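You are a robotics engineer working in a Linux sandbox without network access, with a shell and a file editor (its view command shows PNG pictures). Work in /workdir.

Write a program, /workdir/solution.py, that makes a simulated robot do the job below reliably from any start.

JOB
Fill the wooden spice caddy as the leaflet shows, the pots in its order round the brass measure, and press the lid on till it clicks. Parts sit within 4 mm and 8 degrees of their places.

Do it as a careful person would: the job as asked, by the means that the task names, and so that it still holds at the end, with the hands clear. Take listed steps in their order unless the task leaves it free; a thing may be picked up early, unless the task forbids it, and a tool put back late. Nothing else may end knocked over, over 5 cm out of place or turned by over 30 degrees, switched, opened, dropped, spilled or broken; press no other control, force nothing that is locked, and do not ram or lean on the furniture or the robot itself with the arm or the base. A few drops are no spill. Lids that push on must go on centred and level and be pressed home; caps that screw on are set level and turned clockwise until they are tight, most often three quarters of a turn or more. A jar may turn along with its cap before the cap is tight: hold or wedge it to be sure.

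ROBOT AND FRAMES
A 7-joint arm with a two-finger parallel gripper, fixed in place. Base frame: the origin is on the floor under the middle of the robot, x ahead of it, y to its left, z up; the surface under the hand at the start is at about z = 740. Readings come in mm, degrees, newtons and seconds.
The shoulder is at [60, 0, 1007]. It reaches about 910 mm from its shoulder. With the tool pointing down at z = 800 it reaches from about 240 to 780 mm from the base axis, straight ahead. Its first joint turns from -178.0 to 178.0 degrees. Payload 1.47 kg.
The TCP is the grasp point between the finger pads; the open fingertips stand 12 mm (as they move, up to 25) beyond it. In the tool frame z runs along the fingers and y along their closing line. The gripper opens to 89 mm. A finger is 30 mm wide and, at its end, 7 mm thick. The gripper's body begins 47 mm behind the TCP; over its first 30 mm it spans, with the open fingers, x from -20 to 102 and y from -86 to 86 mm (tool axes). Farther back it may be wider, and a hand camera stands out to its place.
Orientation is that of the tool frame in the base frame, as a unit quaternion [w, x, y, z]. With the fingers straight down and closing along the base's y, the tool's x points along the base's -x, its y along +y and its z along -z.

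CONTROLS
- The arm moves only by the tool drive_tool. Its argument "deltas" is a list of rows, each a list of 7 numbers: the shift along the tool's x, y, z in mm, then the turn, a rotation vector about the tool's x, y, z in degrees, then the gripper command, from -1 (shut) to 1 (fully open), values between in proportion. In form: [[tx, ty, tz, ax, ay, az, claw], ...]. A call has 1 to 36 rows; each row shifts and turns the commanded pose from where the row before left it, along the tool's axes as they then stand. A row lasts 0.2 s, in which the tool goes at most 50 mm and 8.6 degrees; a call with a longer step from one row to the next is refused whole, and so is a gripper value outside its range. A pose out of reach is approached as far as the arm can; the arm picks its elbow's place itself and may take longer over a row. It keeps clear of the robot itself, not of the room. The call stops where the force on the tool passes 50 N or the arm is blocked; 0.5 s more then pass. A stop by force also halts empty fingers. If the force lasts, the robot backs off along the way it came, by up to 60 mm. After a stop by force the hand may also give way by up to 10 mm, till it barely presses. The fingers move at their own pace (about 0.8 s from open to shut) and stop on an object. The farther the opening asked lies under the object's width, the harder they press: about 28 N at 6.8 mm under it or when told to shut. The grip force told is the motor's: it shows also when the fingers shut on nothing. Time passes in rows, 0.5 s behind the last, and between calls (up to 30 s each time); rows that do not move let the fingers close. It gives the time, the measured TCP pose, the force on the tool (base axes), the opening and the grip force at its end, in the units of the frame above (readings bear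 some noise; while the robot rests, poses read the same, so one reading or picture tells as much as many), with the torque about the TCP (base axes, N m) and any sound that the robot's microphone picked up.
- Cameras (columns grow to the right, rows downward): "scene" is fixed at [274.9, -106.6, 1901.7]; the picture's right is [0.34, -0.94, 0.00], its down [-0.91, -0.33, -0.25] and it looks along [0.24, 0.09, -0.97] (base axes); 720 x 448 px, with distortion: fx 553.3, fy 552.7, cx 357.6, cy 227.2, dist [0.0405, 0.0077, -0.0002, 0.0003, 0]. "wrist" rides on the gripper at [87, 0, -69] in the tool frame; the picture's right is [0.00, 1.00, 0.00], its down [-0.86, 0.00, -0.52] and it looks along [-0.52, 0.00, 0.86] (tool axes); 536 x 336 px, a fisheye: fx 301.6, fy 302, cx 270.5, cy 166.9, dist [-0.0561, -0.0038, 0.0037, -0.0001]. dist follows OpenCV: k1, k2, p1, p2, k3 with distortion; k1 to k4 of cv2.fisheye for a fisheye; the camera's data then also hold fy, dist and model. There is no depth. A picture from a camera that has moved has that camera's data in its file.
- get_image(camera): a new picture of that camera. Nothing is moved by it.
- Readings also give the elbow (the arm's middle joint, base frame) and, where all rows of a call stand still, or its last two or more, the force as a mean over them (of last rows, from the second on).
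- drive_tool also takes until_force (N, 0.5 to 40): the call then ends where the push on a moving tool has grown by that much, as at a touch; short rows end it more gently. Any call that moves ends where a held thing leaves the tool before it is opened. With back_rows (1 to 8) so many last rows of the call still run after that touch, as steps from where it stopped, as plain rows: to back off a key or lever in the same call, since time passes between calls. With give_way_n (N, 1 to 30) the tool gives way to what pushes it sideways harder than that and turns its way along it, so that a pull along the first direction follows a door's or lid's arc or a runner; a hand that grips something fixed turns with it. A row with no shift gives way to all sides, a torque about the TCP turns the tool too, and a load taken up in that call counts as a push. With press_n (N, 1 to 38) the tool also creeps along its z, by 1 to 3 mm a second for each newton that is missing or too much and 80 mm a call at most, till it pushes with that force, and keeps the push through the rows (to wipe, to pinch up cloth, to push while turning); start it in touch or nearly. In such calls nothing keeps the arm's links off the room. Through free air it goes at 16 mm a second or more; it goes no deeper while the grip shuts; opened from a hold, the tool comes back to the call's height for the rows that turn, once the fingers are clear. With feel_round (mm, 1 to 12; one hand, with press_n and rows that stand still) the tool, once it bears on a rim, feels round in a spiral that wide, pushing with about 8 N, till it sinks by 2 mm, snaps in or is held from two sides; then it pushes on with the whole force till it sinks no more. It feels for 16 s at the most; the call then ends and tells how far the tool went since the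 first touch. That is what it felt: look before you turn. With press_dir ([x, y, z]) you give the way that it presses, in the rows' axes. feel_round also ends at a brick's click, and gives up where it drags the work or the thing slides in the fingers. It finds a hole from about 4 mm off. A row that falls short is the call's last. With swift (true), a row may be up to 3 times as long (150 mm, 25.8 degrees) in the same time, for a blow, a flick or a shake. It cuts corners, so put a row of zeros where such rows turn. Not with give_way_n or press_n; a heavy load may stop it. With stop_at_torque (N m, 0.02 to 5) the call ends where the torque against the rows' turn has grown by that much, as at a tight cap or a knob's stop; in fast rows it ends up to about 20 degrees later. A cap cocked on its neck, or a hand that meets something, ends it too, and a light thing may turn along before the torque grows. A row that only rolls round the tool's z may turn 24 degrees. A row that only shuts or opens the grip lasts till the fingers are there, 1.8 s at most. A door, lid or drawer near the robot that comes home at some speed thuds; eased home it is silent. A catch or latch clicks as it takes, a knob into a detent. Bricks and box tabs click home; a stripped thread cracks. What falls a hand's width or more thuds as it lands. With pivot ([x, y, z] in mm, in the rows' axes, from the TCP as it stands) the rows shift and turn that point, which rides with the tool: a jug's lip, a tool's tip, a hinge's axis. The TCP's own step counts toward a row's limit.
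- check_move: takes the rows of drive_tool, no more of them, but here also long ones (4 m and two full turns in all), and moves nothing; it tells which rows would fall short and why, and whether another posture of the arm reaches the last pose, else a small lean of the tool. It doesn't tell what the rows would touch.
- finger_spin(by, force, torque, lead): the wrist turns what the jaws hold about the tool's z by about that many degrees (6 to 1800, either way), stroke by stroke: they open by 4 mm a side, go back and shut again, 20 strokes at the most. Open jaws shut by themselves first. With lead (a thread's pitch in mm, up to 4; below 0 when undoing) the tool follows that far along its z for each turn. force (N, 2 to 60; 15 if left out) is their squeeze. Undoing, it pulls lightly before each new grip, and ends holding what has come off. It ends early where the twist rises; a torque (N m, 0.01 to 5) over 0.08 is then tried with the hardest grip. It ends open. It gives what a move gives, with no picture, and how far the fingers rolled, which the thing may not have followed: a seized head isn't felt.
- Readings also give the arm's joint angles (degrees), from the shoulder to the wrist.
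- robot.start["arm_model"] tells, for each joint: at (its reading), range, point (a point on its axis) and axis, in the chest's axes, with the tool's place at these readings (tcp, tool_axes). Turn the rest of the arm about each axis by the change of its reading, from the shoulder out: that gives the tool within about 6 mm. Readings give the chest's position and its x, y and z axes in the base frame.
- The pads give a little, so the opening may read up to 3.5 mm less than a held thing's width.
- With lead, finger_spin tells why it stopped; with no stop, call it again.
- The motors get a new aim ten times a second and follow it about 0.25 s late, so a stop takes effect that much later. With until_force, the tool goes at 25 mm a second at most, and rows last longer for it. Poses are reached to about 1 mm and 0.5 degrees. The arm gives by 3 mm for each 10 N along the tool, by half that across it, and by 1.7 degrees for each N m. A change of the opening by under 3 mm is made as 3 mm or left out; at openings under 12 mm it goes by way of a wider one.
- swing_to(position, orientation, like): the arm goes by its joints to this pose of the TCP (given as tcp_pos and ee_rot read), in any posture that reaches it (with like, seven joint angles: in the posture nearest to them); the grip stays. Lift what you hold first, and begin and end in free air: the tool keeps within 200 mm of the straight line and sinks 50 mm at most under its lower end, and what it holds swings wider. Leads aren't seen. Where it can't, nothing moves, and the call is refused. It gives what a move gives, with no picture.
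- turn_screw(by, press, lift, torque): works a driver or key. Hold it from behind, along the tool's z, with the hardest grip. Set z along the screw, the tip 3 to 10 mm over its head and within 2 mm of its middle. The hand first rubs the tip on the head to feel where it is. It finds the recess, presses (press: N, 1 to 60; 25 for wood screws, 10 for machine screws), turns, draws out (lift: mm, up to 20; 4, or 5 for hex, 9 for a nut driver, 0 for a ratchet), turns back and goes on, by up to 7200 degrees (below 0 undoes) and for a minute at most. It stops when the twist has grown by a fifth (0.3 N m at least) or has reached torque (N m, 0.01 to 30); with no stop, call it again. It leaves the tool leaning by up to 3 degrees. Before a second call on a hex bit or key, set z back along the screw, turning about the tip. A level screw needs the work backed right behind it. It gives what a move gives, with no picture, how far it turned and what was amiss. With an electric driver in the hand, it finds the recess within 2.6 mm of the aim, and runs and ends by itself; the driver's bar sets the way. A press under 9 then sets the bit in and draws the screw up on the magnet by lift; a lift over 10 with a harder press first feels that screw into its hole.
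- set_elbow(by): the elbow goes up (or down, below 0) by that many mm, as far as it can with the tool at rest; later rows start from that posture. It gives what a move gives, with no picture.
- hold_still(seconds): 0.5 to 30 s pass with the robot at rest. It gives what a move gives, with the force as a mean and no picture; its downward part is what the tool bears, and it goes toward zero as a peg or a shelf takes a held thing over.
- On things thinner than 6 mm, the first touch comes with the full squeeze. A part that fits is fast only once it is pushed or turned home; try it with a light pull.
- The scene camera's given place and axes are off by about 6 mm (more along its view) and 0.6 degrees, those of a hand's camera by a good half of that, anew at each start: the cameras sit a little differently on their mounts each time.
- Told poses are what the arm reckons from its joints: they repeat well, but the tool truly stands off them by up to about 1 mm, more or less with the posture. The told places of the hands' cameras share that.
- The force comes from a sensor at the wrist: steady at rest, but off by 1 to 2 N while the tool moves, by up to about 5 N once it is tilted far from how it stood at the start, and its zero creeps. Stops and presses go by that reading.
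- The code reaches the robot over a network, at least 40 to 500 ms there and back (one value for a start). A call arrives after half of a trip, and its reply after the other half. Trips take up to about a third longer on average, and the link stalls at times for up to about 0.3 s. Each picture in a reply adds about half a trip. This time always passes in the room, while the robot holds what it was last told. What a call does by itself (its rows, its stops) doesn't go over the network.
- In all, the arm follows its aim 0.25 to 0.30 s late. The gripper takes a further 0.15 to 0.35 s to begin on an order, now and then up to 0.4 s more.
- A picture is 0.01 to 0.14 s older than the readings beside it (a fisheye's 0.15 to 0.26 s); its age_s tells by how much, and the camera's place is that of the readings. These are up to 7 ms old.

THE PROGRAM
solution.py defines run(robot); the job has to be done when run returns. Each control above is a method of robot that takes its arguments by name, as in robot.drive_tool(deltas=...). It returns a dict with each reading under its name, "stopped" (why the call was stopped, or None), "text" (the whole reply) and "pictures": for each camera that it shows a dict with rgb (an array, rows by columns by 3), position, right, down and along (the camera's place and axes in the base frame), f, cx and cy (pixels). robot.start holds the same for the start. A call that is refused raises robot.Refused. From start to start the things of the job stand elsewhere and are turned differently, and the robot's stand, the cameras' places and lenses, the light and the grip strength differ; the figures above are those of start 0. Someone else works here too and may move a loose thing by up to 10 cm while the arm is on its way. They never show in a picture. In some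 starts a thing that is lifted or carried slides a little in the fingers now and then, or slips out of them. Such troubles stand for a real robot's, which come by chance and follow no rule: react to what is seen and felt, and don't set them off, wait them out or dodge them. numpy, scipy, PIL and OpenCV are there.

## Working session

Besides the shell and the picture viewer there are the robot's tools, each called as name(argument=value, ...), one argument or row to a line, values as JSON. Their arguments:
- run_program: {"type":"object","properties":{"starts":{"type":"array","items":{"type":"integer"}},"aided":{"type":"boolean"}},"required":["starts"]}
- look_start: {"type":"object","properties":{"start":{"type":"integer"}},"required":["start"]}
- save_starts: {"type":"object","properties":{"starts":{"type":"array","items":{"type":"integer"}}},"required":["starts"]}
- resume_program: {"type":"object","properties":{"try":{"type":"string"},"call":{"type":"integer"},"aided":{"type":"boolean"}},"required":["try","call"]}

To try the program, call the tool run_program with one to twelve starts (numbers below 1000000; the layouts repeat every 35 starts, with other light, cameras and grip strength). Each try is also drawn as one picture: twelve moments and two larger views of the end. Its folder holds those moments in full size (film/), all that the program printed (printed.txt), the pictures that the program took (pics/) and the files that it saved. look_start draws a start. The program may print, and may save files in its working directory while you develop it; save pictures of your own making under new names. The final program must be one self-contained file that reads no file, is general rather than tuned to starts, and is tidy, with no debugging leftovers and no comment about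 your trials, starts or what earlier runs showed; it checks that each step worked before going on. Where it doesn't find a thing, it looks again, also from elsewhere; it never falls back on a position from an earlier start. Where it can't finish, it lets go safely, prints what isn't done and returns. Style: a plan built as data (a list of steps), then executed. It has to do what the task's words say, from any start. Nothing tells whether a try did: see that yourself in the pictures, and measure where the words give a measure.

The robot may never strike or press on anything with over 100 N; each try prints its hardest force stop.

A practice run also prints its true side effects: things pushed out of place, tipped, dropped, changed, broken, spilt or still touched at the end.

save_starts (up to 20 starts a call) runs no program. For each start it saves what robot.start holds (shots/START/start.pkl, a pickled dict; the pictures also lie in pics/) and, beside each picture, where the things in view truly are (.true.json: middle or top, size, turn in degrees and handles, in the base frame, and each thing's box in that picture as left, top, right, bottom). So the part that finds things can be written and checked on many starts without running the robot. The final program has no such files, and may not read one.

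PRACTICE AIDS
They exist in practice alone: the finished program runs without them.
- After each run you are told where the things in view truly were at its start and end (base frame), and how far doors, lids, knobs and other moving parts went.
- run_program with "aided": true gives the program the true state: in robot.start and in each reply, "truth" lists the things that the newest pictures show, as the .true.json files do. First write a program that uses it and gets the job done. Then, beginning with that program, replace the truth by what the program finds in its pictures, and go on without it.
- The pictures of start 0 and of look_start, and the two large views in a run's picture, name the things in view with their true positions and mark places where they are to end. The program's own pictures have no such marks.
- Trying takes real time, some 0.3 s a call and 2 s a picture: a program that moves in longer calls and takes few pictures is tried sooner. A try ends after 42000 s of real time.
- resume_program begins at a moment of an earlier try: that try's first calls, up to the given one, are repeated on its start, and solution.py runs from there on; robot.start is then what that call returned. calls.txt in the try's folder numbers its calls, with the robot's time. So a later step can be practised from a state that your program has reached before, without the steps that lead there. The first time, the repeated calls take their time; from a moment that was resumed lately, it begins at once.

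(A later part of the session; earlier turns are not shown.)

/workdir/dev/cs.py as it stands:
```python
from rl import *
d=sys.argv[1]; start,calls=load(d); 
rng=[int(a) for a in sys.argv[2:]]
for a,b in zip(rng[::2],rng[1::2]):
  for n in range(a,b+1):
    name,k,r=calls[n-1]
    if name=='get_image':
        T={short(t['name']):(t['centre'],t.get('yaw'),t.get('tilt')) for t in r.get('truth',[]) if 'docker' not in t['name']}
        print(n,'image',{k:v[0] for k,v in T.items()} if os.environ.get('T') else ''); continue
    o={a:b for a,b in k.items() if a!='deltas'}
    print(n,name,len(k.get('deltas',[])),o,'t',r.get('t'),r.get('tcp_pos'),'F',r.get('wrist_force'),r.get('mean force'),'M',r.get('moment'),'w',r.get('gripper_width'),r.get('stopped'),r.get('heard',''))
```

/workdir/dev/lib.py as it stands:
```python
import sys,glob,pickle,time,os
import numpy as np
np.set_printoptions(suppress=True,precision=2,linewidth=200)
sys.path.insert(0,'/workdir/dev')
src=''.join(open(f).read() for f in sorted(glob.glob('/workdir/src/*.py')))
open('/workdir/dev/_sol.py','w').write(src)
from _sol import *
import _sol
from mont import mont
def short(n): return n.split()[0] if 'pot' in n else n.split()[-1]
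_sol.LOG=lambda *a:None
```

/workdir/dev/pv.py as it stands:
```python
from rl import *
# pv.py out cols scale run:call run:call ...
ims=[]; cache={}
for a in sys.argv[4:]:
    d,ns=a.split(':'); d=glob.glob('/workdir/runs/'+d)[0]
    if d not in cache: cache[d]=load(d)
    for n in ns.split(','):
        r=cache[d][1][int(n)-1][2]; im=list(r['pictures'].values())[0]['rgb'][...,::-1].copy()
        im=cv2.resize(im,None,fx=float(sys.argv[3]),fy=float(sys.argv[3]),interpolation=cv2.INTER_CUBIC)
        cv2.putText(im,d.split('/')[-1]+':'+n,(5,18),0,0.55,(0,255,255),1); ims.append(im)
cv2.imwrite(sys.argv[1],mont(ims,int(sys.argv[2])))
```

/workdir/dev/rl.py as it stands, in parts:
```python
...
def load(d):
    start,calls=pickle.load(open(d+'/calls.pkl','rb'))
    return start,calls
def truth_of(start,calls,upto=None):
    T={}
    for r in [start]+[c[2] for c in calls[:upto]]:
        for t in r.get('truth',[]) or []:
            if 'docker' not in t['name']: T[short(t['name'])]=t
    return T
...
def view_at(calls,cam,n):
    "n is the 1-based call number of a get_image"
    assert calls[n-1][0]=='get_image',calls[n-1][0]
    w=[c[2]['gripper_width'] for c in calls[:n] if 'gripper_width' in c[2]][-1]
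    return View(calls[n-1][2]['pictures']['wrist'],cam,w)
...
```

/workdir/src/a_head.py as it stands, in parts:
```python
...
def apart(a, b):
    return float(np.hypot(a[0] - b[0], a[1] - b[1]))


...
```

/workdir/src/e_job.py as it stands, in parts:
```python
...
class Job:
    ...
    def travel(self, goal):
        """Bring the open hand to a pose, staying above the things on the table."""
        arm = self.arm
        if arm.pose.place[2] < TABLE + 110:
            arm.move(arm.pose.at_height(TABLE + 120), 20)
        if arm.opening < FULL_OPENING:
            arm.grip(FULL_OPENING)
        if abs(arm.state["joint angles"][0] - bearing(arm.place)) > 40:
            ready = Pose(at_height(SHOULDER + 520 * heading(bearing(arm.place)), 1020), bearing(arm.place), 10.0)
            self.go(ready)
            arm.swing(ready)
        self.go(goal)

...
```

run_program(
  starts=[15,22,20,29,7,13,18,21,3,27],
  aided=true,
)

```text
start 15: the program ran to its end; ended at 379 s after 213 calls; force stops 0; side effects: none; picture: runs/017_start15/film.png
truly, at the start (base frame, mm): round wooden spice caddy middle [637.0, -376.0, 757.0], turned -8.0 degrees; yellow turmeric pot middle [433.0, -149.0, 761.0], turned 35.0 degrees; red chilli pot middle [589.0, -47.0, 761.0], turned -80.0 degrees; white salt pot middle [727.0, -148.0, 761.0], turned -81.0 degrees; green fennel pot middle [819.0, -118.0, 761.0], turned 98.0 degrees; black mustard pot middle [410.0, -365.0, 761.0], turned 179.0 degrees; beige coriander pot middle [713.0, -49.0, 761.0], turned 29.0 degrees; brown cumin pot middle [439.0, -260.0, 761.0], turned -113.0 degrees; brass measure middle [329.0, -461.0, 760.0], turned -151.0 degrees; wooden window lid middle [611.0, -689.0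, 777.0], turned 14.0 degrees; blue guide ring middle [545.0, 80.0, 745.0], turned -134.0 degrees; white studded wheel middle [635.0, 80.0, 747.0], turned 141.0 degrees; white studded wheel middle [555.0, 170.0, 747.0], turned 107.0 degrees; red guide ring middle [730.0, 70.0, 745.0], turned 90.0 degrees; black spacer middle [640.0, 170.0, 745.0], turned 158.0 degrees; beech handle middle [715.0, 165.0, 776.0], turned 90.0 degrees
truly, at the end (base frame, mm): round wooden spice caddy middle [637.0, -376.0, 757.0], turned -8.0 degrees; yellow turmeric pot middle [569.0, -351.0, 781.0], turned -37.0 degrees; red chilli pot middle [574.0, -412.0, 781.0], turned -114.0 degrees; white salt pot middle [626.0, -447.0, 781.0], turned -91.0 degrees; green fennel pot middle [686.0, -427.0, 781.0], turned 33.0 degrees; black mustard pot middle [708.0, -370.0, 781.0], turned -165.0 degrees; beige coriander pot middle [676.0, -316.0, 781.0], turned 2.0 degrees; brown cumin pot middle [615.0, -307.0, 781.0], turned -107.0 degrees; brass measure middle [637.0, -376.0, 780.0], turned -152.0 degrees; wooden window lid middle [637.0, -376.0, 804.0], turned 31.0 degrees; spice caddy leaflet middle [873.0, -415.0, 873.0], turned -90.0 degrees
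seat the measure: a move was stopped in row 9: the held thing left the tool
set the lid on: a move was stopped in row 5: the held thing left the tool
The caddy is filled and its lid has clicked home.

start 22: the program ran to its end; ended at 329 s after 178 calls; force stops 0; side effects: none; picture: runs/017_start22/film.png
truly, at the start (base frame, mm): round wooden spice caddy middle [693.0, -97.0, 757.0], turned -90.0 degrees; yellow turmeric pot middle [780.0, 180.0, 761.0], turned 24.0 degrees; red chilli pot middle [544.0, 88.0, 761.0], turned 79.0 degrees; white salt pot middle [589.0, 194.0, 761.0], turned -75.0 degrees; green fennel pot middle [908.0, 132.0, 761.0], turned 180.0 degrees; black mustard pot middle [678.0, 111.0, 761.0], turned 36.0 degrees; beige coriander pot middle [394.0, -9.0, 761.0], turned -62.0 degrees; brown cumin pot middle [683.0, 259.0, 761.0], turned 150.0 degrees; brass measure middle [515.0, 10.0, 760.0], turned 3.0 degrees; wooden window lid middle [624.0, -422.0, 777.0], turned -147.0 degrees
truly, at the end (base frame, mm): round wooden spice caddy middle [693.0, -97.0, 757.0], turned -90.0 degrees; yellow turmeric pot middle [622.0, -97.0, 781.0], turned -70.0 degrees; red chilli pot middle [649.0, -153.0, 781.0], turned 53.0 degrees; white salt pot middle [709.0, -167.0, 781.0], turned -95.0 degrees; green fennel pot middle [759.0, -127.0, 781.0], turned 140.0 degrees; black mustard pot middle [758.0, -65.0, 781.0], turned 21.0 degrees; beige coriander pot middle [708.0, -26.0, 781.0], turned -63.0 degrees; brown cumin pot middle [648.0, -41.0, 781.0], turned 124.0 degrees; brass measure middle [693.0, -97.0, 780.0], turned -8.0 degrees; wooden window lid middle [694.0, -97.0, 804.0], turned -119.0 degrees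; spice caddy leaflet middle [930.0, -146.0, 873.0], turned -90.0 degrees
The caddy is filled and its lid has clicked home.

start 20: the program ran to its end; ended at 330 s after 181 calls; force stops 0; side effects: none; picture: runs/017_start20/film.png
truly, at the start (base frame, mm): round wooden spice caddy middle [687.0, -45.0, 757.0], turned -95.0 degrees; yellow turmeric pot middle [656.0, 149.0, 761.0], turned -69.0 degrees; red chilli pot middle [488.0, 53.0, 761.0], turned -144.0 degrees; white salt pot middle [713.0, 317.0, 761.0], turned -31.0 degrees; green fennel pot middle [743.0, 165.0, 761.0], turned -90.0 degrees; black mustard pot middle [470.0, 259.0, 761.0], turned 103.0 degrees; beige coriander pot middle [559.0, 208.0, 761.0], turned 109.0 degrees; brown cumin pot middle [900.0, 217.0, 761.0], turned 88.0 degrees; brass measure middle [480.0, -181.0, 760.0], turned 151.0 degrees; wooden window lid middle [667.0, -356.0, 777.0], turned -66.0 degrees
truly, at the end (base frame, mm): round wooden spice caddy middle [687.0, -45.0, 757.0], turned -95.0 degrees; yellow turmeric pot middle [616.0, -39.0, 781.0], turned -162.0 degrees; red chilli pot middle [637.0, -97.0, 781.0], turned -161.0 degrees; white salt pot middle [697.0, -117.0, 781.0], turned -62.0 degrees; green fennel pot middle [749.0, -82.0, 781.0], turned -160.0 degrees; black mustard pot middle [754.0, -20.0, 781.0], turned 69.0 degrees; beige coriander pot middle [709.0, 23.0, 781.0], turned 89.0 degrees; brown cumin pot middle [648.0, 15.0, 781.0], turned 100.0 degrees; brass measure middle [686.0, -46.0, 780.0], turned 173.0 degrees; wooden window lid middle [687.0, -45.0, 804.0], turned -40.0 degrees; spice caddy leaflet middle [934.0, -50.0, 873.0], turned -90.0 degrees
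The caddy is filled and its lid has clicked home.

start 29: the program ran to its end; ended at 347 s after 156 calls; force stops 0; side effects: none; picture: runs/017_start29/film.png
truly, at the start (base frame, mm): round wooden spice caddy middle [688.0, -79.0, 757.0], turned -89.0 degrees; yellow turmeric pot middle [642.0, 83.0, 761.0], turned -42.0 degrees; red chilli pot middle [528.0, -36.0, 761.0], turned 46.0 degrees; white salt pot middle [757.0, 109.0, 761.0], turned 26.0 degrees; green fennel pot middle [648.0, 168.0, 761.0], turned -125.0 degrees; black mustard pot middle [506.0, 284.0, 761.0], turned 143.0 degrees; beige coriander pot middle [747.0, 225.0, 761.0], turned -69.0 degrees; brown cumin pot middle [911.0, 190.0, 761.0], turned 24.0 degrees; brass measure middle [510.0, 63.0, 760.0], turned 176.0 degrees; wooden window lid middle [595.0, -346.0, 777.0], turned 12.0 degrees
truly, at the end (base frame, mm): round wooden spice caddy middle [688.0, -79.0, 757.0], turned -89.0 degrees; yellow turmeric pot middle [642.0, 83.0, 761.0], turned -42.0 degrees; red chilli pot middle [528.0, -36.0, 761.0], turned 46.0 degrees; white salt pot middle [757.0, 109.0, 761.0], turned 26.0 degrees; green fennel pot middle [648.0, 168.0, 761.0], turned -125.0 degrees; black mustard pot middle [506.0, 284.0, 761.0], turned 143.0 degrees; beige coriander pot middle [729.0, 220.0, 763.0], turned 8.0 degrees; brown cumin pot middle [911.0, 190.0, 761.0], turned 24.0 degrees; brass measure middle [687.0, -79.0, 780.0], turned 165.0 degrees; wooden window lid middle [595.0, -346.0, 777.0], turned 12.0 degrees; blue guide ring middle [595.0, 380.0, 745.0], turned -134.0 degrees; white studded wheel middle [685.0, 380.0, 747.0], turned 141.0 degrees; white studded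 wheel middle [605.0, 470.0, 747.0], turned 107.0 degrees; black spacer middle [690.0, 470.0, 745.0], turned 158.0 degrees; beech handle middle [765.0, 465.0, 776.0], turned 90.0 degrees; docker axle middle [655.0, 580.0, 848.0], turned -90.0 degrees
seat the beige pot: a move was stopped in row 6: the held thing left the tool
seat the beige pot: the beige pot was not found
seat the beige pot: the beige pot was not found
seat the beige pot: the beige pot was not found
seat the beige pot: the beige pot was not found
seat the beige pot: the beige pot was not found
Not done: seat the beige pot; seat the black pot; seat the green pot; seat the white pot; seat the brown pot; seat the red pot; seat the yellow pot; check the filling; set the lid on; press the lid till it clicks; take the hand away

start 7: the program ran to its end; ended at 278 s after 148 calls; force stops 0; side effects: none; picture: runs/017_start7/film.png
truly, at the start (base frame, mm): round wooden spice caddy middle [615.0, -382.0, 757.0], turned -91.0 degrees; yellow turmeric pot middle [739.0, -120.0, 761.0], turned 153.0 degrees; red chilli pot middle [446.0, -402.0, 761.0], turned -100.0 degrees; white salt pot middle [873.0, -93.0, 761.0], turned -74.0 degrees; green fennel pot middle [736.0, -13.0, 761.0], turned -38.0 degrees; black mustard pot middle [414.0, -276.0, 761.0], turned -158.0 degrees; beige coriander pot middle [691.0, -220.0, 761.0], turned 113.0 degrees; brown cumin pot middle [533.0, -138.0, 761.0], turned 52.0 degrees; brass measure middle [410.0, -485.0, 760.0], turned -41.0 degrees; wooden window lid middle [606.0, -667.0, 777.0], turned 60.0 degrees
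truly, at the end (base frame, mm): round wooden spice caddy middle [615.0, -382.0, 757.0], turned -91.0 degrees; yellow turmeric pot middle [739.0, -120.0, 761.0], turned 153.0 degrees; red chilli pot middle [446.0, -402.0, 761.0], turned -100.0 degrees; white salt pot middle [886.0, -59.0, 763.0], turned -81.0 degrees; green fennel pot middle [679.0, -413.0, 781.0], turned -91.0 degrees; black mustard pot middle [681.0, -353.0, 781.0], turned -149.0 degrees; beige coriander pot middle [632.0, -311.0, 781.0], turned 104.0 degrees; brown cumin pot middle [533.0, -138.0, 761.0], turned 52.0 degrees; brass measure middle [615.0, -382.0, 780.0], turned -21.0 degrees; wooden window lid middle [606.0, -667.0, 777.0], turned 60.0 degrees; red guide ring middle [730.0, 70.0, 745.0], turned 90.0 degrees; beech handle middle [715.0, 165.0, 776.0], turned 90.0 degrees; white studded wheel middle [635.0, 80.0, 747.0], turned 141.0 degrees; spice caddy leaflet middle [884.0, -400.0, 873.0], turned -90.0 degrees; docker axle middle [605.0, 280.0, 848.0], turned -90.0 degrees
seat the white pot: a move was stopped in row 5: the held thing left the tool
seat the white pot: a pose was not reached
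seat the white pot: a pose was not reached
seat the white pot: a pose was not reached
seat the white pot: a pose was not reached
seat the white pot: a pose was not reached
Not done: seat the white pot; seat the brown pot; seat the red pot; seat the yellow pot; check the filling; set the lid on; press the lid till it clicks; take the hand away

start 13: the program ran to its end; ended at 535 s after 265 calls; force stops 0; side effects: none; picture: runs/017_start13/film.png
truly, at the start (base frame, mm): round wooden spice caddy middle [643.0, -15.0, 757.0], turned -87.0 degrees; yellow turmeric pot middle [549.0, 244.0, 761.0], turned 26.0 degrees; red chilli pot middle [443.0, 264.0, 761.0], turned 88.0 degrees; white salt pot middle [868.0, 309.0, 761.0], turned -54.0 degrees; green fennel pot middle [376.0, 340.0, 761.0], turned -78.0 degrees; black mustard pot middle [426.0, 102.0, 761.0], turned -60.0 degrees; beige coriander pot middle [639.0, 196.0, 761.0], turned 106.0 degrees; brown cumin pot middle [647.0, 326.0, 761.0], turned 42.0 degrees; brass measure middle [417.0, -40.0, 760.0], turned -6.0 degrees; wooden window lid middle [505.0, -332.0, 777.0], turned -46.0 degrees
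truly, at the end (base frame, mm): round wooden spice caddy middle [643.0, -15.0, 757.0], turned -87.0 degrees; yellow turmeric pot middle [571.0, -17.0, 781.0], turned -79.0 degrees; red chilli pot middle [600.0, -72.0, 781.0], turned 37.0 degrees; white salt pot middle [662.0, -83.0, 781.0], turned -72.0 degrees; green fennel pot middle [709.0, -42.0, 781.0], turned 104.0 degrees; black mustard pot middle [706.0, 19.0, 781.0], turned -74.0 degrees; beige coriander pot middle [655.0, 57.0, 781.0], turned 93.0 degrees; brown cumin pot middle [595.0, 40.0, 781.0], turned 17.0 degrees; brass measure middle [642.0, -14.0, 780.0], turned -1.0 degrees; wooden window lid middle [643.0, -15.0, 804.0], turned -11.0 degrees; spice caddy leaflet middle [877.0, -33.0, 873.0], turned -91.0 degrees
seat the green pot: a move was stopped in row 7: the held thing left the tool
seat the red pot: a move was stopped in row 10: the held thing left the tool
seat the yellow pot: a move was stopped in row 6: the held thing left the tool
set the lid on: a move was stopped in row 5: the held thing left the tool
The caddy is filled and its lid has clicked home.

start 18: the program ran to its end; ended at 344 s after 180 calls; force stops 0; side effects: none; picture: runs/017_start18/film.png
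truly, at the start (base frame, mm): round wooden spice caddy middle [625.0, 20.0, 757.0], turned -90.0 degrees; yellow turmeric pot middle [479.0, 353.0, 761.0], turned 87.0 degrees; red chilli pot middle [455.0, 101.0, 761.0], turned 86.0 degrees; white salt pot middle [636.0, 224.0, 761.0], turned 56.0 degrees; green fennel pot middle [741.0, 228.0, 761.0], turned -104.0 degrees; black mustard pot middle [436.0, 284.0, 761.0], turned -6.0 degrees; beige coriander pot middle [519.0, 252.0, 761.0], turned 40.0 degrees; brown cumin pot middle [848.0, 272.0, 761.0], turned 48.0 degrees; brass measure middle [438.0, -92.0, 760.0], turned 61.0 degrees; wooden window lid middle [659.0, -227.0, 777.0], turned 90.0 degrees
truly, at the end (base frame, mm): round wooden spice caddy middle [625.0, 20.0, 757.0], turned -90.0 degrees; yellow turmeric pot middle [552.0, 21.0, 781.0], turned 124.0 degrees; red chilli pot middle [579.0, -36.0, 781.0], turned 67.0 degrees; white salt pot middle [640.0, -50.0, 781.0], turned 35.0 degrees; green fennel pot middle [689.0, -10.0, 781.0], turned -174.0 degrees; black mustard pot middle [688.0, 51.0, 781.0], turned -43.0 degrees; beige coriander pot middle [640.0, 91.0, 781.0], turned 19.0 degrees; brown cumin pot middle [579.0, 77.0, 781.0], turned 72.0 degrees; brass measure middle [625.0, 19.0, 780.0], turned 76.0 degrees; wooden window lid middle [625.0, 20.0, 804.0], turned 113.0 degrees; spice caddy leaflet middle [884.0, 0.0, 873.0], turned -90.0 degrees
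The caddy is filled and its lid has clicked home.

start 21: the program ran to its end; ended at 392 s after 197 calls; force stops 0; side effects: none; picture: runs/017_start21/film.png
truly, at the start (base frame, mm): round wooden spice caddy middle [611.0, -405.0, 757.0], turned -88.0 degrees; yellow turmeric pot middle [513.0, -174.0, 761.0], turned 5.0 degrees; red chilli pot middle [416.0, -225.0, 761.0], turned -132.0 degrees; white salt pot middle [674.0, -214.0, 761.0], turned 59.0 degrees; green fennel pot middle [692.0, -9.0, 761.0], turned -162.0 degrees; black mustard pot middle [568.0, -33.0, 761.0], turned 2.0 degrees; beige coriander pot middle [823.0, -49.0, 761.0], turned -58.0 degrees; brown cumin pot middle [656.0, -123.0, 761.0], turned -13.0 degrees; brass measure middle [364.0, -507.0, 760.0], turned -106.0 degrees; wooden window lid middle [654.0, -654.0, 777.0], turned 91.0 degrees
truly, at the end (base frame, mm): round wooden spice caddy middle [611.0, -405.0, 757.0], turned -88.0 degrees; yellow turmeric pot middle [539.0, -406.0, 781.0], turned -49.0 degrees; red chilli pot middle [568.0, -461.0, 781.0], turned -142.0 degrees; white salt pot middle [630.0, -474.0, 781.0], turned 80.0 degrees; green fennel pot middle [677.0, -433.0, 781.0], turned 149.0 degrees; black mustard pot middle [674.0, -370.0, 781.0], turned -22.0 degrees; beige coriander pot middle [626.0, -333.0, 781.0], turned -85.0 degrees; brown cumin pot middle [564.0, -349.0, 781.0], turned -26.0 degrees; brass measure middle [611.0, -404.0, 780.0], turned -78.0 degrees; wooden window lid middle [611.0, -405.0, 804.0], turned 102.0 degrees; spice caddy leaflet middle [884.0, -400.0, 873.0], turned -90.0 degrees
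seat the black pot: a move was stopped in row 6: the held thing left the tool
The caddy is filled and its lid has clicked home.

start 3: the program ran to its end; ended at 359 s after 190 calls; force stops 0; side effects: none; picture: runs/017_start3/film.png
truly, at the start (base frame, mm): round wooden spice caddy middle [700.0, -51.0, 757.0], turned -97.0 degrees; yellow turmeric pot middle [563.0, 207.0, 761.0], turned -33.0 degrees; red chilli pot middle [726.0, 139.0, 761.0], turned 117.0 degrees; white salt pot middle [873.0, 258.0, 761.0], turned -130.0 degrees; green fennel pot middle [716.0, 239.0, 761.0], turned 64.0 degrees; black mustard pot middle [440.0, 21.0, 761.0], turned -105.0 degrees; beige coriander pot middle [651.0, 150.0, 761.0], turned -169.0 degrees; brown cumin pot middle [435.0, -86.0, 761.0], turned -175.0 degrees; brass measure middle [565.0, -216.0, 760.0], turned -58.0 degrees; wooden window lid middle [709.0, -386.0, 777.0], turned 179.0 degrees; blue guide ring middle [595.0, 380.0, 745.0], turned -134.0 degrees; white studded wheel middle [685.0, 380.0, 747.0], turned 141.0 degrees; white studded wheel middle [605.0, 470.0, 747.0], turned 107.0 degrees
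truly, at the end (base frame, mm): round wooden spice caddy middle [700.0, -51.0, 757.0], turned -97.0 degrees; yellow turmeric pot middle [629.0, -42.0, 781.0], turned 16.0 degrees; red chilli pot middle [650.0, -101.0, 781.0], turned 95.0 degrees; white salt pot middle [708.0, -122.0, 781.0], turned -159.0 degrees; green fennel pot middle [761.0, -89.0, 781.0], turned -14.0 degrees; black mustard pot middle [769.0, -27.0, 781.0], turned -115.0 degrees; beige coriander pot middle [725.0, 17.0, 781.0], turned 172.0 degrees; brown cumin pot middle [662.0, 11.0, 781.0], turned -161.0 degrees; brass measure middle [700.0, -51.0, 780.0], turned -40.0 degrees; wooden window lid middle [701.0, -51.0, 804.0], turned -154.0 degrees; spice caddy leaflet middle [934.0, -100.0, 873.0], turned -90.0 degrees
seat the beige pot: the fingers met something on the way to the beige pot
seat the beige pot: the beige pot stands differently than planned for
The caddy is filled and its lid has clicked home.

start 27: the program ran to its end; ended at 307 s after 176 calls; force stops 0; side effects: none; picture: runs/017_start27/film.png
truly, at the start (base frame, mm): round wooden spice caddy middle [620.0, 112.0, 757.0], turned -90.0 degrees; yellow turmeric pot middle [762.0, 455.0, 761.0], turned -124.0 degrees; red chilli pot middle [429.0, 270.0, 761.0], turned -53.0 degrees; white salt pot middle [612.0, 302.0, 761.0], turned 42.0 degrees; green fennel pot middle [745.0, 317.0, 761.0], turned 7.0 degrees; black mustard pot middle [536.0, 388.0, 761.0], turned 88.0 degrees; beige coriander pot middle [505.0, 483.0, 761.0], turned -141.0 degrees; brown cumin pot middle [610.0, 441.0, 761.0], turned 80.0 degrees; brass measure middle [436.0, 138.0, 760.0], turned -161.0 degrees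; wooden window lid middle [609.0, -195.0, 777.0], turned 49.0 degrees; spice caddy leaflet middle [884.0, 100.0, 873.0], turned -90.0 degrees
truly, at the end (base frame, mm): round wooden spice caddy middle [620.0, 112.0, 757.0], turned -90.0 degrees; yellow turmeric pot middle [547.0, 113.0, 781.0], turned -75.0 degrees; red chilli pot middle [574.0, 57.0, 781.0], turned -83.0 degrees; white salt pot middle [634.0, 42.0, 781.0], turned 17.0 degrees; green fennel pot middle [683.0, 81.0, 781.0], turned 29.0 degrees; black mustard pot middle [684.0, 143.0, 781.0], turned 51.0 degrees; beige coriander pot middle [635.0, 182.0, 781.0], turned -171.0 degrees; brown cumin pot middle [574.0, 169.0, 781.0], turned 60.0 degrees; brass measure middle [619.0, 112.0, 780.0], turned -170.0 degrees; wooden window lid middle [620.0, 112.0, 804.0], turned 80.0 degrees; spice caddy leaflet middle [884.0, 100.0, 873.0], turned -90.0 degrees
seat the yellow pot: the fingers missed the yellow pot
seat the yellow pot: the yellow pot stands differently than planned for
The caddy is filled and its lid has clicked home.
```

```bash
cd /workdir; python3 dev/rep.py 017 | cut -c1-160 | grep -v "^   #[0-9]* STOP" | head -90; grep -E "rests|found" runs/017_start29/log.txt | head -12 | cut -c1-200
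```

```text
== 017_start3 #186
   #37 SETBACK seat the beige pot the fingers met something on the way to the beige pot
   #41 SETBACK seat the beige pot the beige pot stands differently than planned for
   #88 shift white [676. 236. 781.52] (40.00 9.00 17.59 20.96)
   #109 caddy [ 0.23 1.44 -0.17] 0.40 0.80
   #162 after yellow [0.43 0.6 0.04] 0.53
   #164 after yellow [0.85 0.23 0.01] 0.47
   eased 3 of 9 snap ['#177']
== 017_start7 #147
   #80 shift white [718. -14. 781.73] (30.00 9.00 -6.45 -1.22)
   #88 gripped white 45.60 [873.99 -93.08 781.67] 0.48
   #90 SETBACK seat the white pot a move was stopped in row 5: the held thing left the tool
   #100 found white ([887.26 -58.01 763. ] 12 90) 0.51
   #100 right white ([887.26 -58.01 763. ] 12 90) (([880.32 -59.49 772.52] 12.00 30) ([606.91 7.9 776.02] 0.83 30) 46.00 [614. 8. 781.73])
   #103 SETBACK seat the white pot a pose was not reached
   #111 found white ([887.26 -58.01 763. ] 12 90) 0.52
   #111 right white ([887.26 -58.01 763. ] 12 90) (([880.32 -59.49 772.52] 12.00 30) ([608.91 5.92 776.02] 0.62 30) 46.00 [616. 6. 781.73])
   #114 SETBACK seat the white pot a pose was not reached
   #122 found white ([886.69 -57.44 763. ] 12 90) 0.54
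   #122 right white ([886.69 -57.44 763. ] 12 90) (([879.75 -58.92 772.52] 12.00 30) ([606.91 7.9 776.02] 0.83 30) 46.00 [614. 8. 781.73])
   #125 SETBACK seat the white pot a pose was not reached
   #133 found white ([886.69 -58.01 763. ] 12 90) 0.53
   #133 right white ([886.69 -58.01 763. ] 12 90) (([879.75 -59.49 772.52] 12.00 30) ([604.91 5.92 776.02] 0.62 30) 46.00 [612. 6. 781.73])
   #136 SETBACK seat the white pot a pose was not reached
   #144 found white ([886.69 -58.01 763. ] 12 90) 0.51
   #144 right white ([886.69 -58.01 763. ] 12 90) (([879.75 -59.49 772.52] 12.00 30) ([606.91 7.9 776.02] 0.83 30) 46.00 [614. 8. 781.73])
   #147 SETBACK seat the white pot a pose was not reached
   eased 0 of 4 snap []
== 017_start13 #261
   #70 SETBACK seat the green pot a move was stopped in row 7: the held thing left the tool
   #80 found green ([330. 384.57 763. ] 138 90) 0.56
   #80 right green ([330. 384.57 763. ] 138 90) (([324.73 389.32 773.05] 138.00 -30.00) ([323.32 374.49 772.4 ] 54.89 55.00) 46.00 [330. 384. 782.26])
   #101 found green ([327.43 382.57 761. ] 0 0) 0.78
   #116 shift white [680. 226. 782.22] (50.00 9.00 21.07 20.03)
   #168 SETBACK seat the red pot a move was stopped in row 10: the held thing left the tool
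   #178 found red ([508.47 128.1 761. ] 0 0) 0.77
   #200 SETBACK seat the yellow pot a move was stopped in row 6: the held thing left the tool
   #210 found yellow ([543.57 259. 761. ] 0 0) 0.72
   #235 SETBACK set the lid on a move was stopped in row 5: the held thing left the tool
   eased 0 of 9 snap ['#260']
== 017_start15 #209
   #26 gripped measure 31.80 [ 327.7 -461.52 779.46] 0.46
   #28 SETBACK seat the measure a move was stopped in row 9: the held thing left the tool
   #40 found measure ([ 465. -422.14 760. ] 0 0) 1.04
   #96 held green [-1.48 -0.14 2.59] -0.11 0.85
   #164 shift lid [ 420. -552. 813.28] (55.00 9.00 -51.28 -56.89)
   #171 SETBACK set the lid on a move was stopped in row 5: the held thing left the tool
   #177 shift lid [ 420. -552. 813.28] (55.00 9.00 -51.51 -56.89)
   #186 down lid [-0.2 -1.2 7.16]
   eased 0 of 9 snap ['#208']
== 017_start18 #176
   #93 shift brown [682. 220. 782.2] (45.00 9.00 -15.83 19.48)
   eased 1 of 9 snap ['#175']
== 017_start20 #177
   #95 shift brown [668. 254. 781.78] (65.00 9.00 -15.58 17.67)
   eased 0 of 9 snap ['#176']
== 017_start21 #193
   #59 SETBACK seat the black pot a move was stopped in row 6: the held thing left the tool
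   #69 found black ([571.33 -36.04 761. ] 0 0) 0.79
   #161 shift lid [ 390. -570. 813.98] (55.00 9.00 -47.48 -59.93)
   eased 1 of 9 snap ['#192']
== 017_start22 #174
   #63 shift green [712. 100. 782.11] (50.00 9.00 -11.15 8.72)
   eased 0 of 9 snap ['#166']
== 017_start27 #172
   #123 shift yellow [614. 358. 780.87] (35.00 9.00 32.89 32.87)
   #129 SETBACK seat the yellow pot the fingers missed the yellow pot
   #129 shift yellow [614. 358. 780.87] (35.00 9.00 33.00 32.87)
   #133 spot yellow True [760.85 455.12 780.85] [728.95 367.52 780.87] 0.49
   #133 SETBACK seat the yellow pot the yellow pot stands differently than planned for
   eased 0 of 9 snap ['#171']
== 017_start29 #155
   #41 SETBACK seat the beige pot a move was stopped in row 6: the held thing left the tool
   #51 found beige ([604. 354. 763.] 102 90) 0.06
   #63 found beige ([596.29 368. 763. ] 168 90) 0.11
   #63 SETBACK seat the beige pot the beige pot was not found
   #71 found beige ([602.29 355.14 763. ] 96 90) 0.06
   #87 found beige ([596.29 368. 763. ] 168 90) 0.10
   #87 SETBACK seat the beige pot the beige pot was not found
   #97 found beige ([602.86 354. 763. ] 96 90) 0.05
   #109 found beige ([597.14 368. 763. ] 168 90) 0.12
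   #109 SETBACK seat the beige pot the beige pot was not found
   #117 found beige ([604. 354. 763.] 102 90) 0.06
   #133 found beige ([598. 366.86 763. ] 270 90) 0.10
   #133 SETBACK seat the beige pot the beige pot was not found
   #143 found beige ([597.14 358. 763. ] 324 90) 0.06
   #155 found beige ([600. 365.71 763. ] 276 90) 0.12
   #155 SETBACK seat the beige pot the beige pot was not found
   eased 0 of 1 snap []
#47 rests [606. 448. 763.] ((0 0 0.25) (180 0 0.23) (90 54 0.16))
#47 rests [772. 340. 763.] ((0 0 0.29) (180 0 0.28) (90 18 0.27))
#47 rests [598. 352. 763.] ((0 0 0.37) (180 0 0.32) (90 126 0.24))
#47 rests [680. 360. 763.] ((0 0 0.21) (180 0 0.17) (90 108 0.18))
#47 rests [ 970. -400.  763.] ((0 0 0.08) (180 0 0.14) (90 312 0.20))
#47 rests [658. 526. 763.] ((0 0 0.28) (180 0 0.23) (90 108 0.17))
#51 rests [600. 354. 761.] ((0 0 0.00) (180 0 0.00) (90 102 0.06))
#51 found beige ([604. 354. 763.] 102 90) 0.06
#59 rests [772. 340. 763.] ((0 0 0.28) (180 0 0.26) (90 18 0.21))
#59 rests [680. 360. 763.] ((0 0 0.19) (180 0 0.21) (90 108 0.17))
#59 rests [602. 450. 763.] ((0 0 0.26) (180 0 0.22) (90 78 0.17))
#59 rests [596. 352. 763.] ((0 0 0.37) (180 0 0.34) (90 102 0.21))
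```

```bash
cd /workdir; tail -22 runs/017_start7/log.txt | cut -c1-220 | head -14; python3 dev/cs.py runs/017_start7 86 104 | cut -c1-170
```

```text
#122 right white ([886.69 -57.44 763.  ] 12 90) (([879.75 -58.92 772.52] 12.00 30) ([606.91   7.9  776.02] 0.83 30) 46.00 [614.     8.   781.73])
#125 SETBACK seat the white pot a pose was not reached
#129 rests [886.69 -55.44 760.73] ((0 0 0.31) (180 0 0.28) (90 12 0.53))
#129 rests [994. -24. 763.] ((0 0 0.05) (180 0 0.07) (90 180 0.09))
#129 rests [994.  18. 763.] ((0 0 0.05) (180 0 0.07) (90 180 0.08))
#129 rests [992. 182. 763.] ((0 0 0.04) (180 0 0.03) (90 186 0.13))
#129 rests [992. 136. 763.] ((0 0 0.05) (180 0 0.04) (90 186 0.11))
#129 rests [992.  58. 763.] ((0 0 0.05) (180 0 0.04) (90 198 0.08))
#133 rests [886.69 -57.44 763.  ] ((0 0 0.35) (180 0 0.34) (90 12 0.53))
#133 found white ([886.69 -58.01 763.  ] 12 90) 0.53
#133 right white ([886.69 -58.01 763.  ] 12 90) (([879.75 -59.49 772.52] 12.00 30) ([604.91   5.92 776.02] 0.62 30) 46.00 [612.     6.   781.73])
#136 SETBACK seat the white pot a pose was not reached
#140 rests [886.69 -56.01 760.73] ((0 0 0.31) (180 0 0.28) (90 12 0.54))
#140 rests [994. -20. 763.] ((0 0 0.05) (180 0 0.08) (90 180 0.08))
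86 drive_tool 16 {'until_force': 6} t 174.2 [866.8, -92.3, 785.2] F [0.5, -0.5, 0.4] None M [0.08, 0.09, 0.05] w 61.5 None 
87 drive_tool 1 {} t 176.1 [866.8, -92.3, 785.6] F [0.7, -0.4, 0.0] [0.63, -0.41, 0.14] M [0.06, 0.09, 0.03] w 45.6 None 
88 image 
89 drive_tool 7 {} t 178.8 [866.9, -92.1, 863.8] F [0.4, 0.2, -0.1] None M [-0.01, 0.09, 0.0] w 45.6 None 
90 drive_tool 9 {} t 180.5 [762.4, -40.3, 863.5] F [-0.1, 0.3, -0.4] None M [-0.05, -0.03, -0.02] w 18.0 stopped in row 5: the held thing left the tool; the commanded pos
91 hold_still 0 {'seconds': 2.0} t 183.2 [762.6, -40.1, 863.6] F [0.5, 0.4, 0.4] [0.38, 0.43, 0.24] M [-0.05, 0.08, -0.02] w 0.0 None 
92 drive_tool 1 {} t 185.2 [762.5, -40.1, 863.6] F [0.4, 0.6, 0.2] [0.38, 0.43, 0.25] M [-0.07, 0.05, -0.03] w 88.7 None 
93 drive_tool 7 {} t 187.4 [641.6, 19.2, 961.0] F [0.6, -0.2, 0.1] None M [0.02, 0.07, 0.03] w 88.7 None 
94 image 
95 drive_tool 5 {} t 189.7 [641.0, -95.8, 960.8] F [0.2, 0.5, 0.6] None M [-0.06, 0.07, -0.04] w 88.7 None 
96 image 
97 drive_tool 7 {} t 196.0 [782.1, -49.0, 860.1] F [-0.1, 0.0, 0.7] None M [0.01, 0.06, 0.01] w 88.7 None 
98 image 
99 drive_tool 5 {} t 198.3 [813.2, -52.6, 885.8] F [0.6, 0.3, -0.1] None M [-0.05, 0.05, -0.03] w 88.7 None 
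100 image 
101 drive_tool 5 {} t 201.3 [817.7, -52.2, 883.9] F [0.8, 0.2, 0.6] None M [-0.01, 0.12, -0.01] w 88.7 None 
102 drive_tool 5 {'until_force': 12} t 202.5 [817.7, -52.2, 883.3] F [0.6, -0.1, 0.7] None M [0.01, 0.12, 0.0] w 88.7 None 
103 drive_tool 5 {'until_force': 12} t 203.5 [817.8, -52.1, 882.8] F [0.1, 0.1, 0.4] None M [0.01, 0.04, 0.0] w 88.7 None 
104 drive_tool 5 {} t 205.3 [738.4, 1.2, 954.4] F [0.2, 0.1, 0.1] None M [-0.02, 0.02, 0.0] w 88.7 None 
```

```bash
cd /workdir/dev; python3 - <<'E'
from rl import *
s,c=load('../runs/017_start7')
for n in (86,93,95,97,99,101,102): print(n,c[n-1][2]['joint angles'],c[n-1][2]['text'][:330].replace('\n',' | '))
for d in sorted(glob.glob('../runs/01[347]_*')):
    if not os.path.exists(d+'/calls.pkl'): continue
    s,c=load(d)
    for n,(k,a,r) in enumerate(c):
        if 'left the tool' in (r.get('stopped') or ''):
            g=[i for i in range(n) if c[i][0]=='drive_tool' and c[i][1]['deltas'][0][6]==-1 and len(c[i][1]['deltas'])==1][-1]
            T=truth_of(s,c,n+1)
            print(d[8:],n+1,'calls after grip',n-g,'dt %.1f'%(r['t']-c[g][2]['t']),'moved',np.array(r['tcp_pos'])-c[g][2]['tcp_pos'],'to caddy %.0f'%apart(r['tcp_pos'],T['caddy']['centre']),'w',c[g][2]['gripper_width'],r['gripper_width'],len(a['deltas']))
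E
```

```text
86 [3.4, 68.9, -19.1, 53.1, 27.6, 31.2, -12.7] t: 174.2 | tcp_pos: [866.8, -92.3, 785.2] | ee_rot: [0.016, 0.965, -0.054, 0.257] | wrist_force: [0.5, -0.5, 0.4] | moment: [0.08, 0.09, 0.05] | gripper_width: 61.5 | grip_force: 0.0 | joint angles: [3.4, 68.9, -19.1, 53.1, 27.6, 31.2, -12.7] | elbow: [351.9, 0.1, 1065.8] | joints allow a turn about the tool's z of: [200.0, -190.0] | chest position
93 [37.8, 5.1, -35.4, 129.7, 6.8, 9.6, -3.6] t: 187.4 | tcp_pos: [641.6, 19.2, 961.0] | ee_rot: [-0.001, 0.949, 0.006, 0.314] | wrist_force: [0.6, -0.2, 0.1] | moment: [0.02, 0.07, 0.03] | gripper_width: 88.7 | grip_force: 0.0 | joint angles: [37.8, 5.1, -35.4, 129.7, 6.8, 9.6, -3.6] | elbow: [133.0, 17.8, 1295.0] | joints allow a turn about the tool's z of: [220.0, -180.0] | chest position: 
95 [23.6, 6.5, -31.7, 127.2, 26.8, 11.5, -27.2] t: 189.7 | tcp_pos: [641.0, -95.8, 960.8] | ee_rot: [0.01, 0.948, -0.036, 0.316] | wrist_force: [0.2, 0.5, 0.6] | moment: [-0.06, 0.07, -0.04] | gripper_width: 88.7 | grip_force: 0.0 | joint angles: [23.6, 6.5, -31.7, 127.2, 26.8, 11.5, -27.2] | elbow: [142.0, 6.1, 1292.9] | joints allow a turn about the tool's z of: [230.0, -150.0] | chest positio
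97 [25.2, 44.7, -32.3, 92.3, 156.3, 15.6, -135.7] t: 196.0 | tcp_pos: [782.1, -49.0, 860.1] | ee_rot: [0.018, 0.857, -0.025, 0.514] | wrist_force: [-0.1, 0.0, 0.7] | moment: [0.01, 0.06, 0.01] | gripper_width: 88.7 | grip_force: 0.1 | joint angles: [25.2, 44.7, -32.3, 92.3, 156.3, 15.6, -135.7] | elbow: [286.9, 76.2, 1183.9] | joints allow a turn about the tool's z of: [340.0, -130.0] | chest posi
99 [-19.5, 66.1, 54.1, 48.0, 108.7, -41.8, -146.4] t: 198.3 | tcp_pos: [813.2, -52.6, 885.8] | ee_rot: [0.011, 0.923, -0.033, 0.384] | wrist_force: [0.6, 0.3, -0.1] | moment: [-0.05, 0.05, -0.03] | gripper_width: 88.7 | grip_force: 0.1 | joint angles: [-19.5, 66.1, 54.1, 48.0, 108.7, -41.8, -146.4] | elbow: [337.9, -53.9, 1098.1] | joints allow a turn about the tool's z of: [350.0, -30.0] | chest p
101 [-15.5, 72.2, 59.2, 33.9, 109.8, -46.9, -157.7] t: 201.3 | tcp_pos: [817.7, -52.2, 883.9] | ee_rot: [0.009, 0.926, -0.024, 0.376] | wrist_force: [0.8, 0.2, 0.6] | moment: [-0.01, 0.12, -0.01] | gripper_width: 88.7 | grip_force: 0.1 | joint angles: [-15.5, 72.2, 59.2, 33.9, 109.8, -46.9, -157.7] | elbow: [349.1, -33.0, 1070.8] | out of reach, approached as far as the arm can: row 1 (row 1: the 
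102 [-16.0, 76.4, 74.2, 31.4, 95.5, -51.8, -158.1] t: 202.5 | tcp_pos: [817.7, -52.2, 883.3] | ee_rot: [0.009, 0.927, -0.023, 0.374] | wrist_force: [0.6, -0.1, 0.7] | moment: [0.01, 0.12, 0.0] | gripper_width: 88.7 | grip_force: 0.1 | joint angles: [-16.0, 76.4, 74.2, 31.4, 95.5, -51.8, -158.1] | elbow: [351.1, -31.2, 1062.0] | out of reach, approached as far as the arm can: row 1 (row 1: the arm
013_start8 53 calls after grip 2 dt 2.7 moved [ 0.4  0.1 71.7] to caddy 242 w 45.3 29.7 7
014_start15 42 calls after grip 2 dt 2.4 moved [ 0.  -0.6 79.7] to caddy 334 w 45.9 23.7 7
014_start15 117 calls after grip 2 dt 1.9 moved [-0.7  0.2 78.6] to caddy 245 w 45.5 34.4 7
014_start8 147 calls after grip 2 dt 2.8 moved [ 0.2  0.2 79.4] to caddy 348 w 29.7 0.0 7
017_start13 70 calls after grip 2 dt 2.5 moved [-1.1  0.9 77.8] to caddy 446 w 46.1 34.9 7
017_start13 168 calls after grip 3 dt 5.0 moved [  96.3 -204.7   78.8] to caddy 128 w 46.1 21.9 17
017_start13 200 calls after grip 2 dt 2.3 moved [ 0.3 -0.1 74.3] to caddy 276 w 46.1 29.6 7
017_start13 235 calls after grip 3 dt 4.0 moved [31.9 73.8 78. ] to caddy 264 w 29.6 0.0 16
017_start15 28 calls after grip 3 dt 4.5 moved [206.4  56.3  79.6] to caddy 106 w 31.8 0.0 15
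017_start15 171 calls after grip 2 dt 1.7 moved [-0.3  0.3 70.4] to caddy 306 w 29.6 0.0 7
017_start21 59 calls after grip 2 dt 2.1 moved [ 0.   0.2 72.8] to caddy 377 w 45.5 22.1 7
017_start29 41 calls after grip 3 dt 4.1 moved [ -22.5 -111.8   77.9] to caddy 195 w 45.9 26.0 12
017_start7 90 calls after grip 3 dt 4.4 moved [-104.4   52.    77.9] to caddy 372 w 45.6 18.0 9
```

```bash
cd /workdir/dev; python3 pv.py ../viz/a.png 2 1.5 017_start29:45,47,49,51
```

```text
(no output)
```

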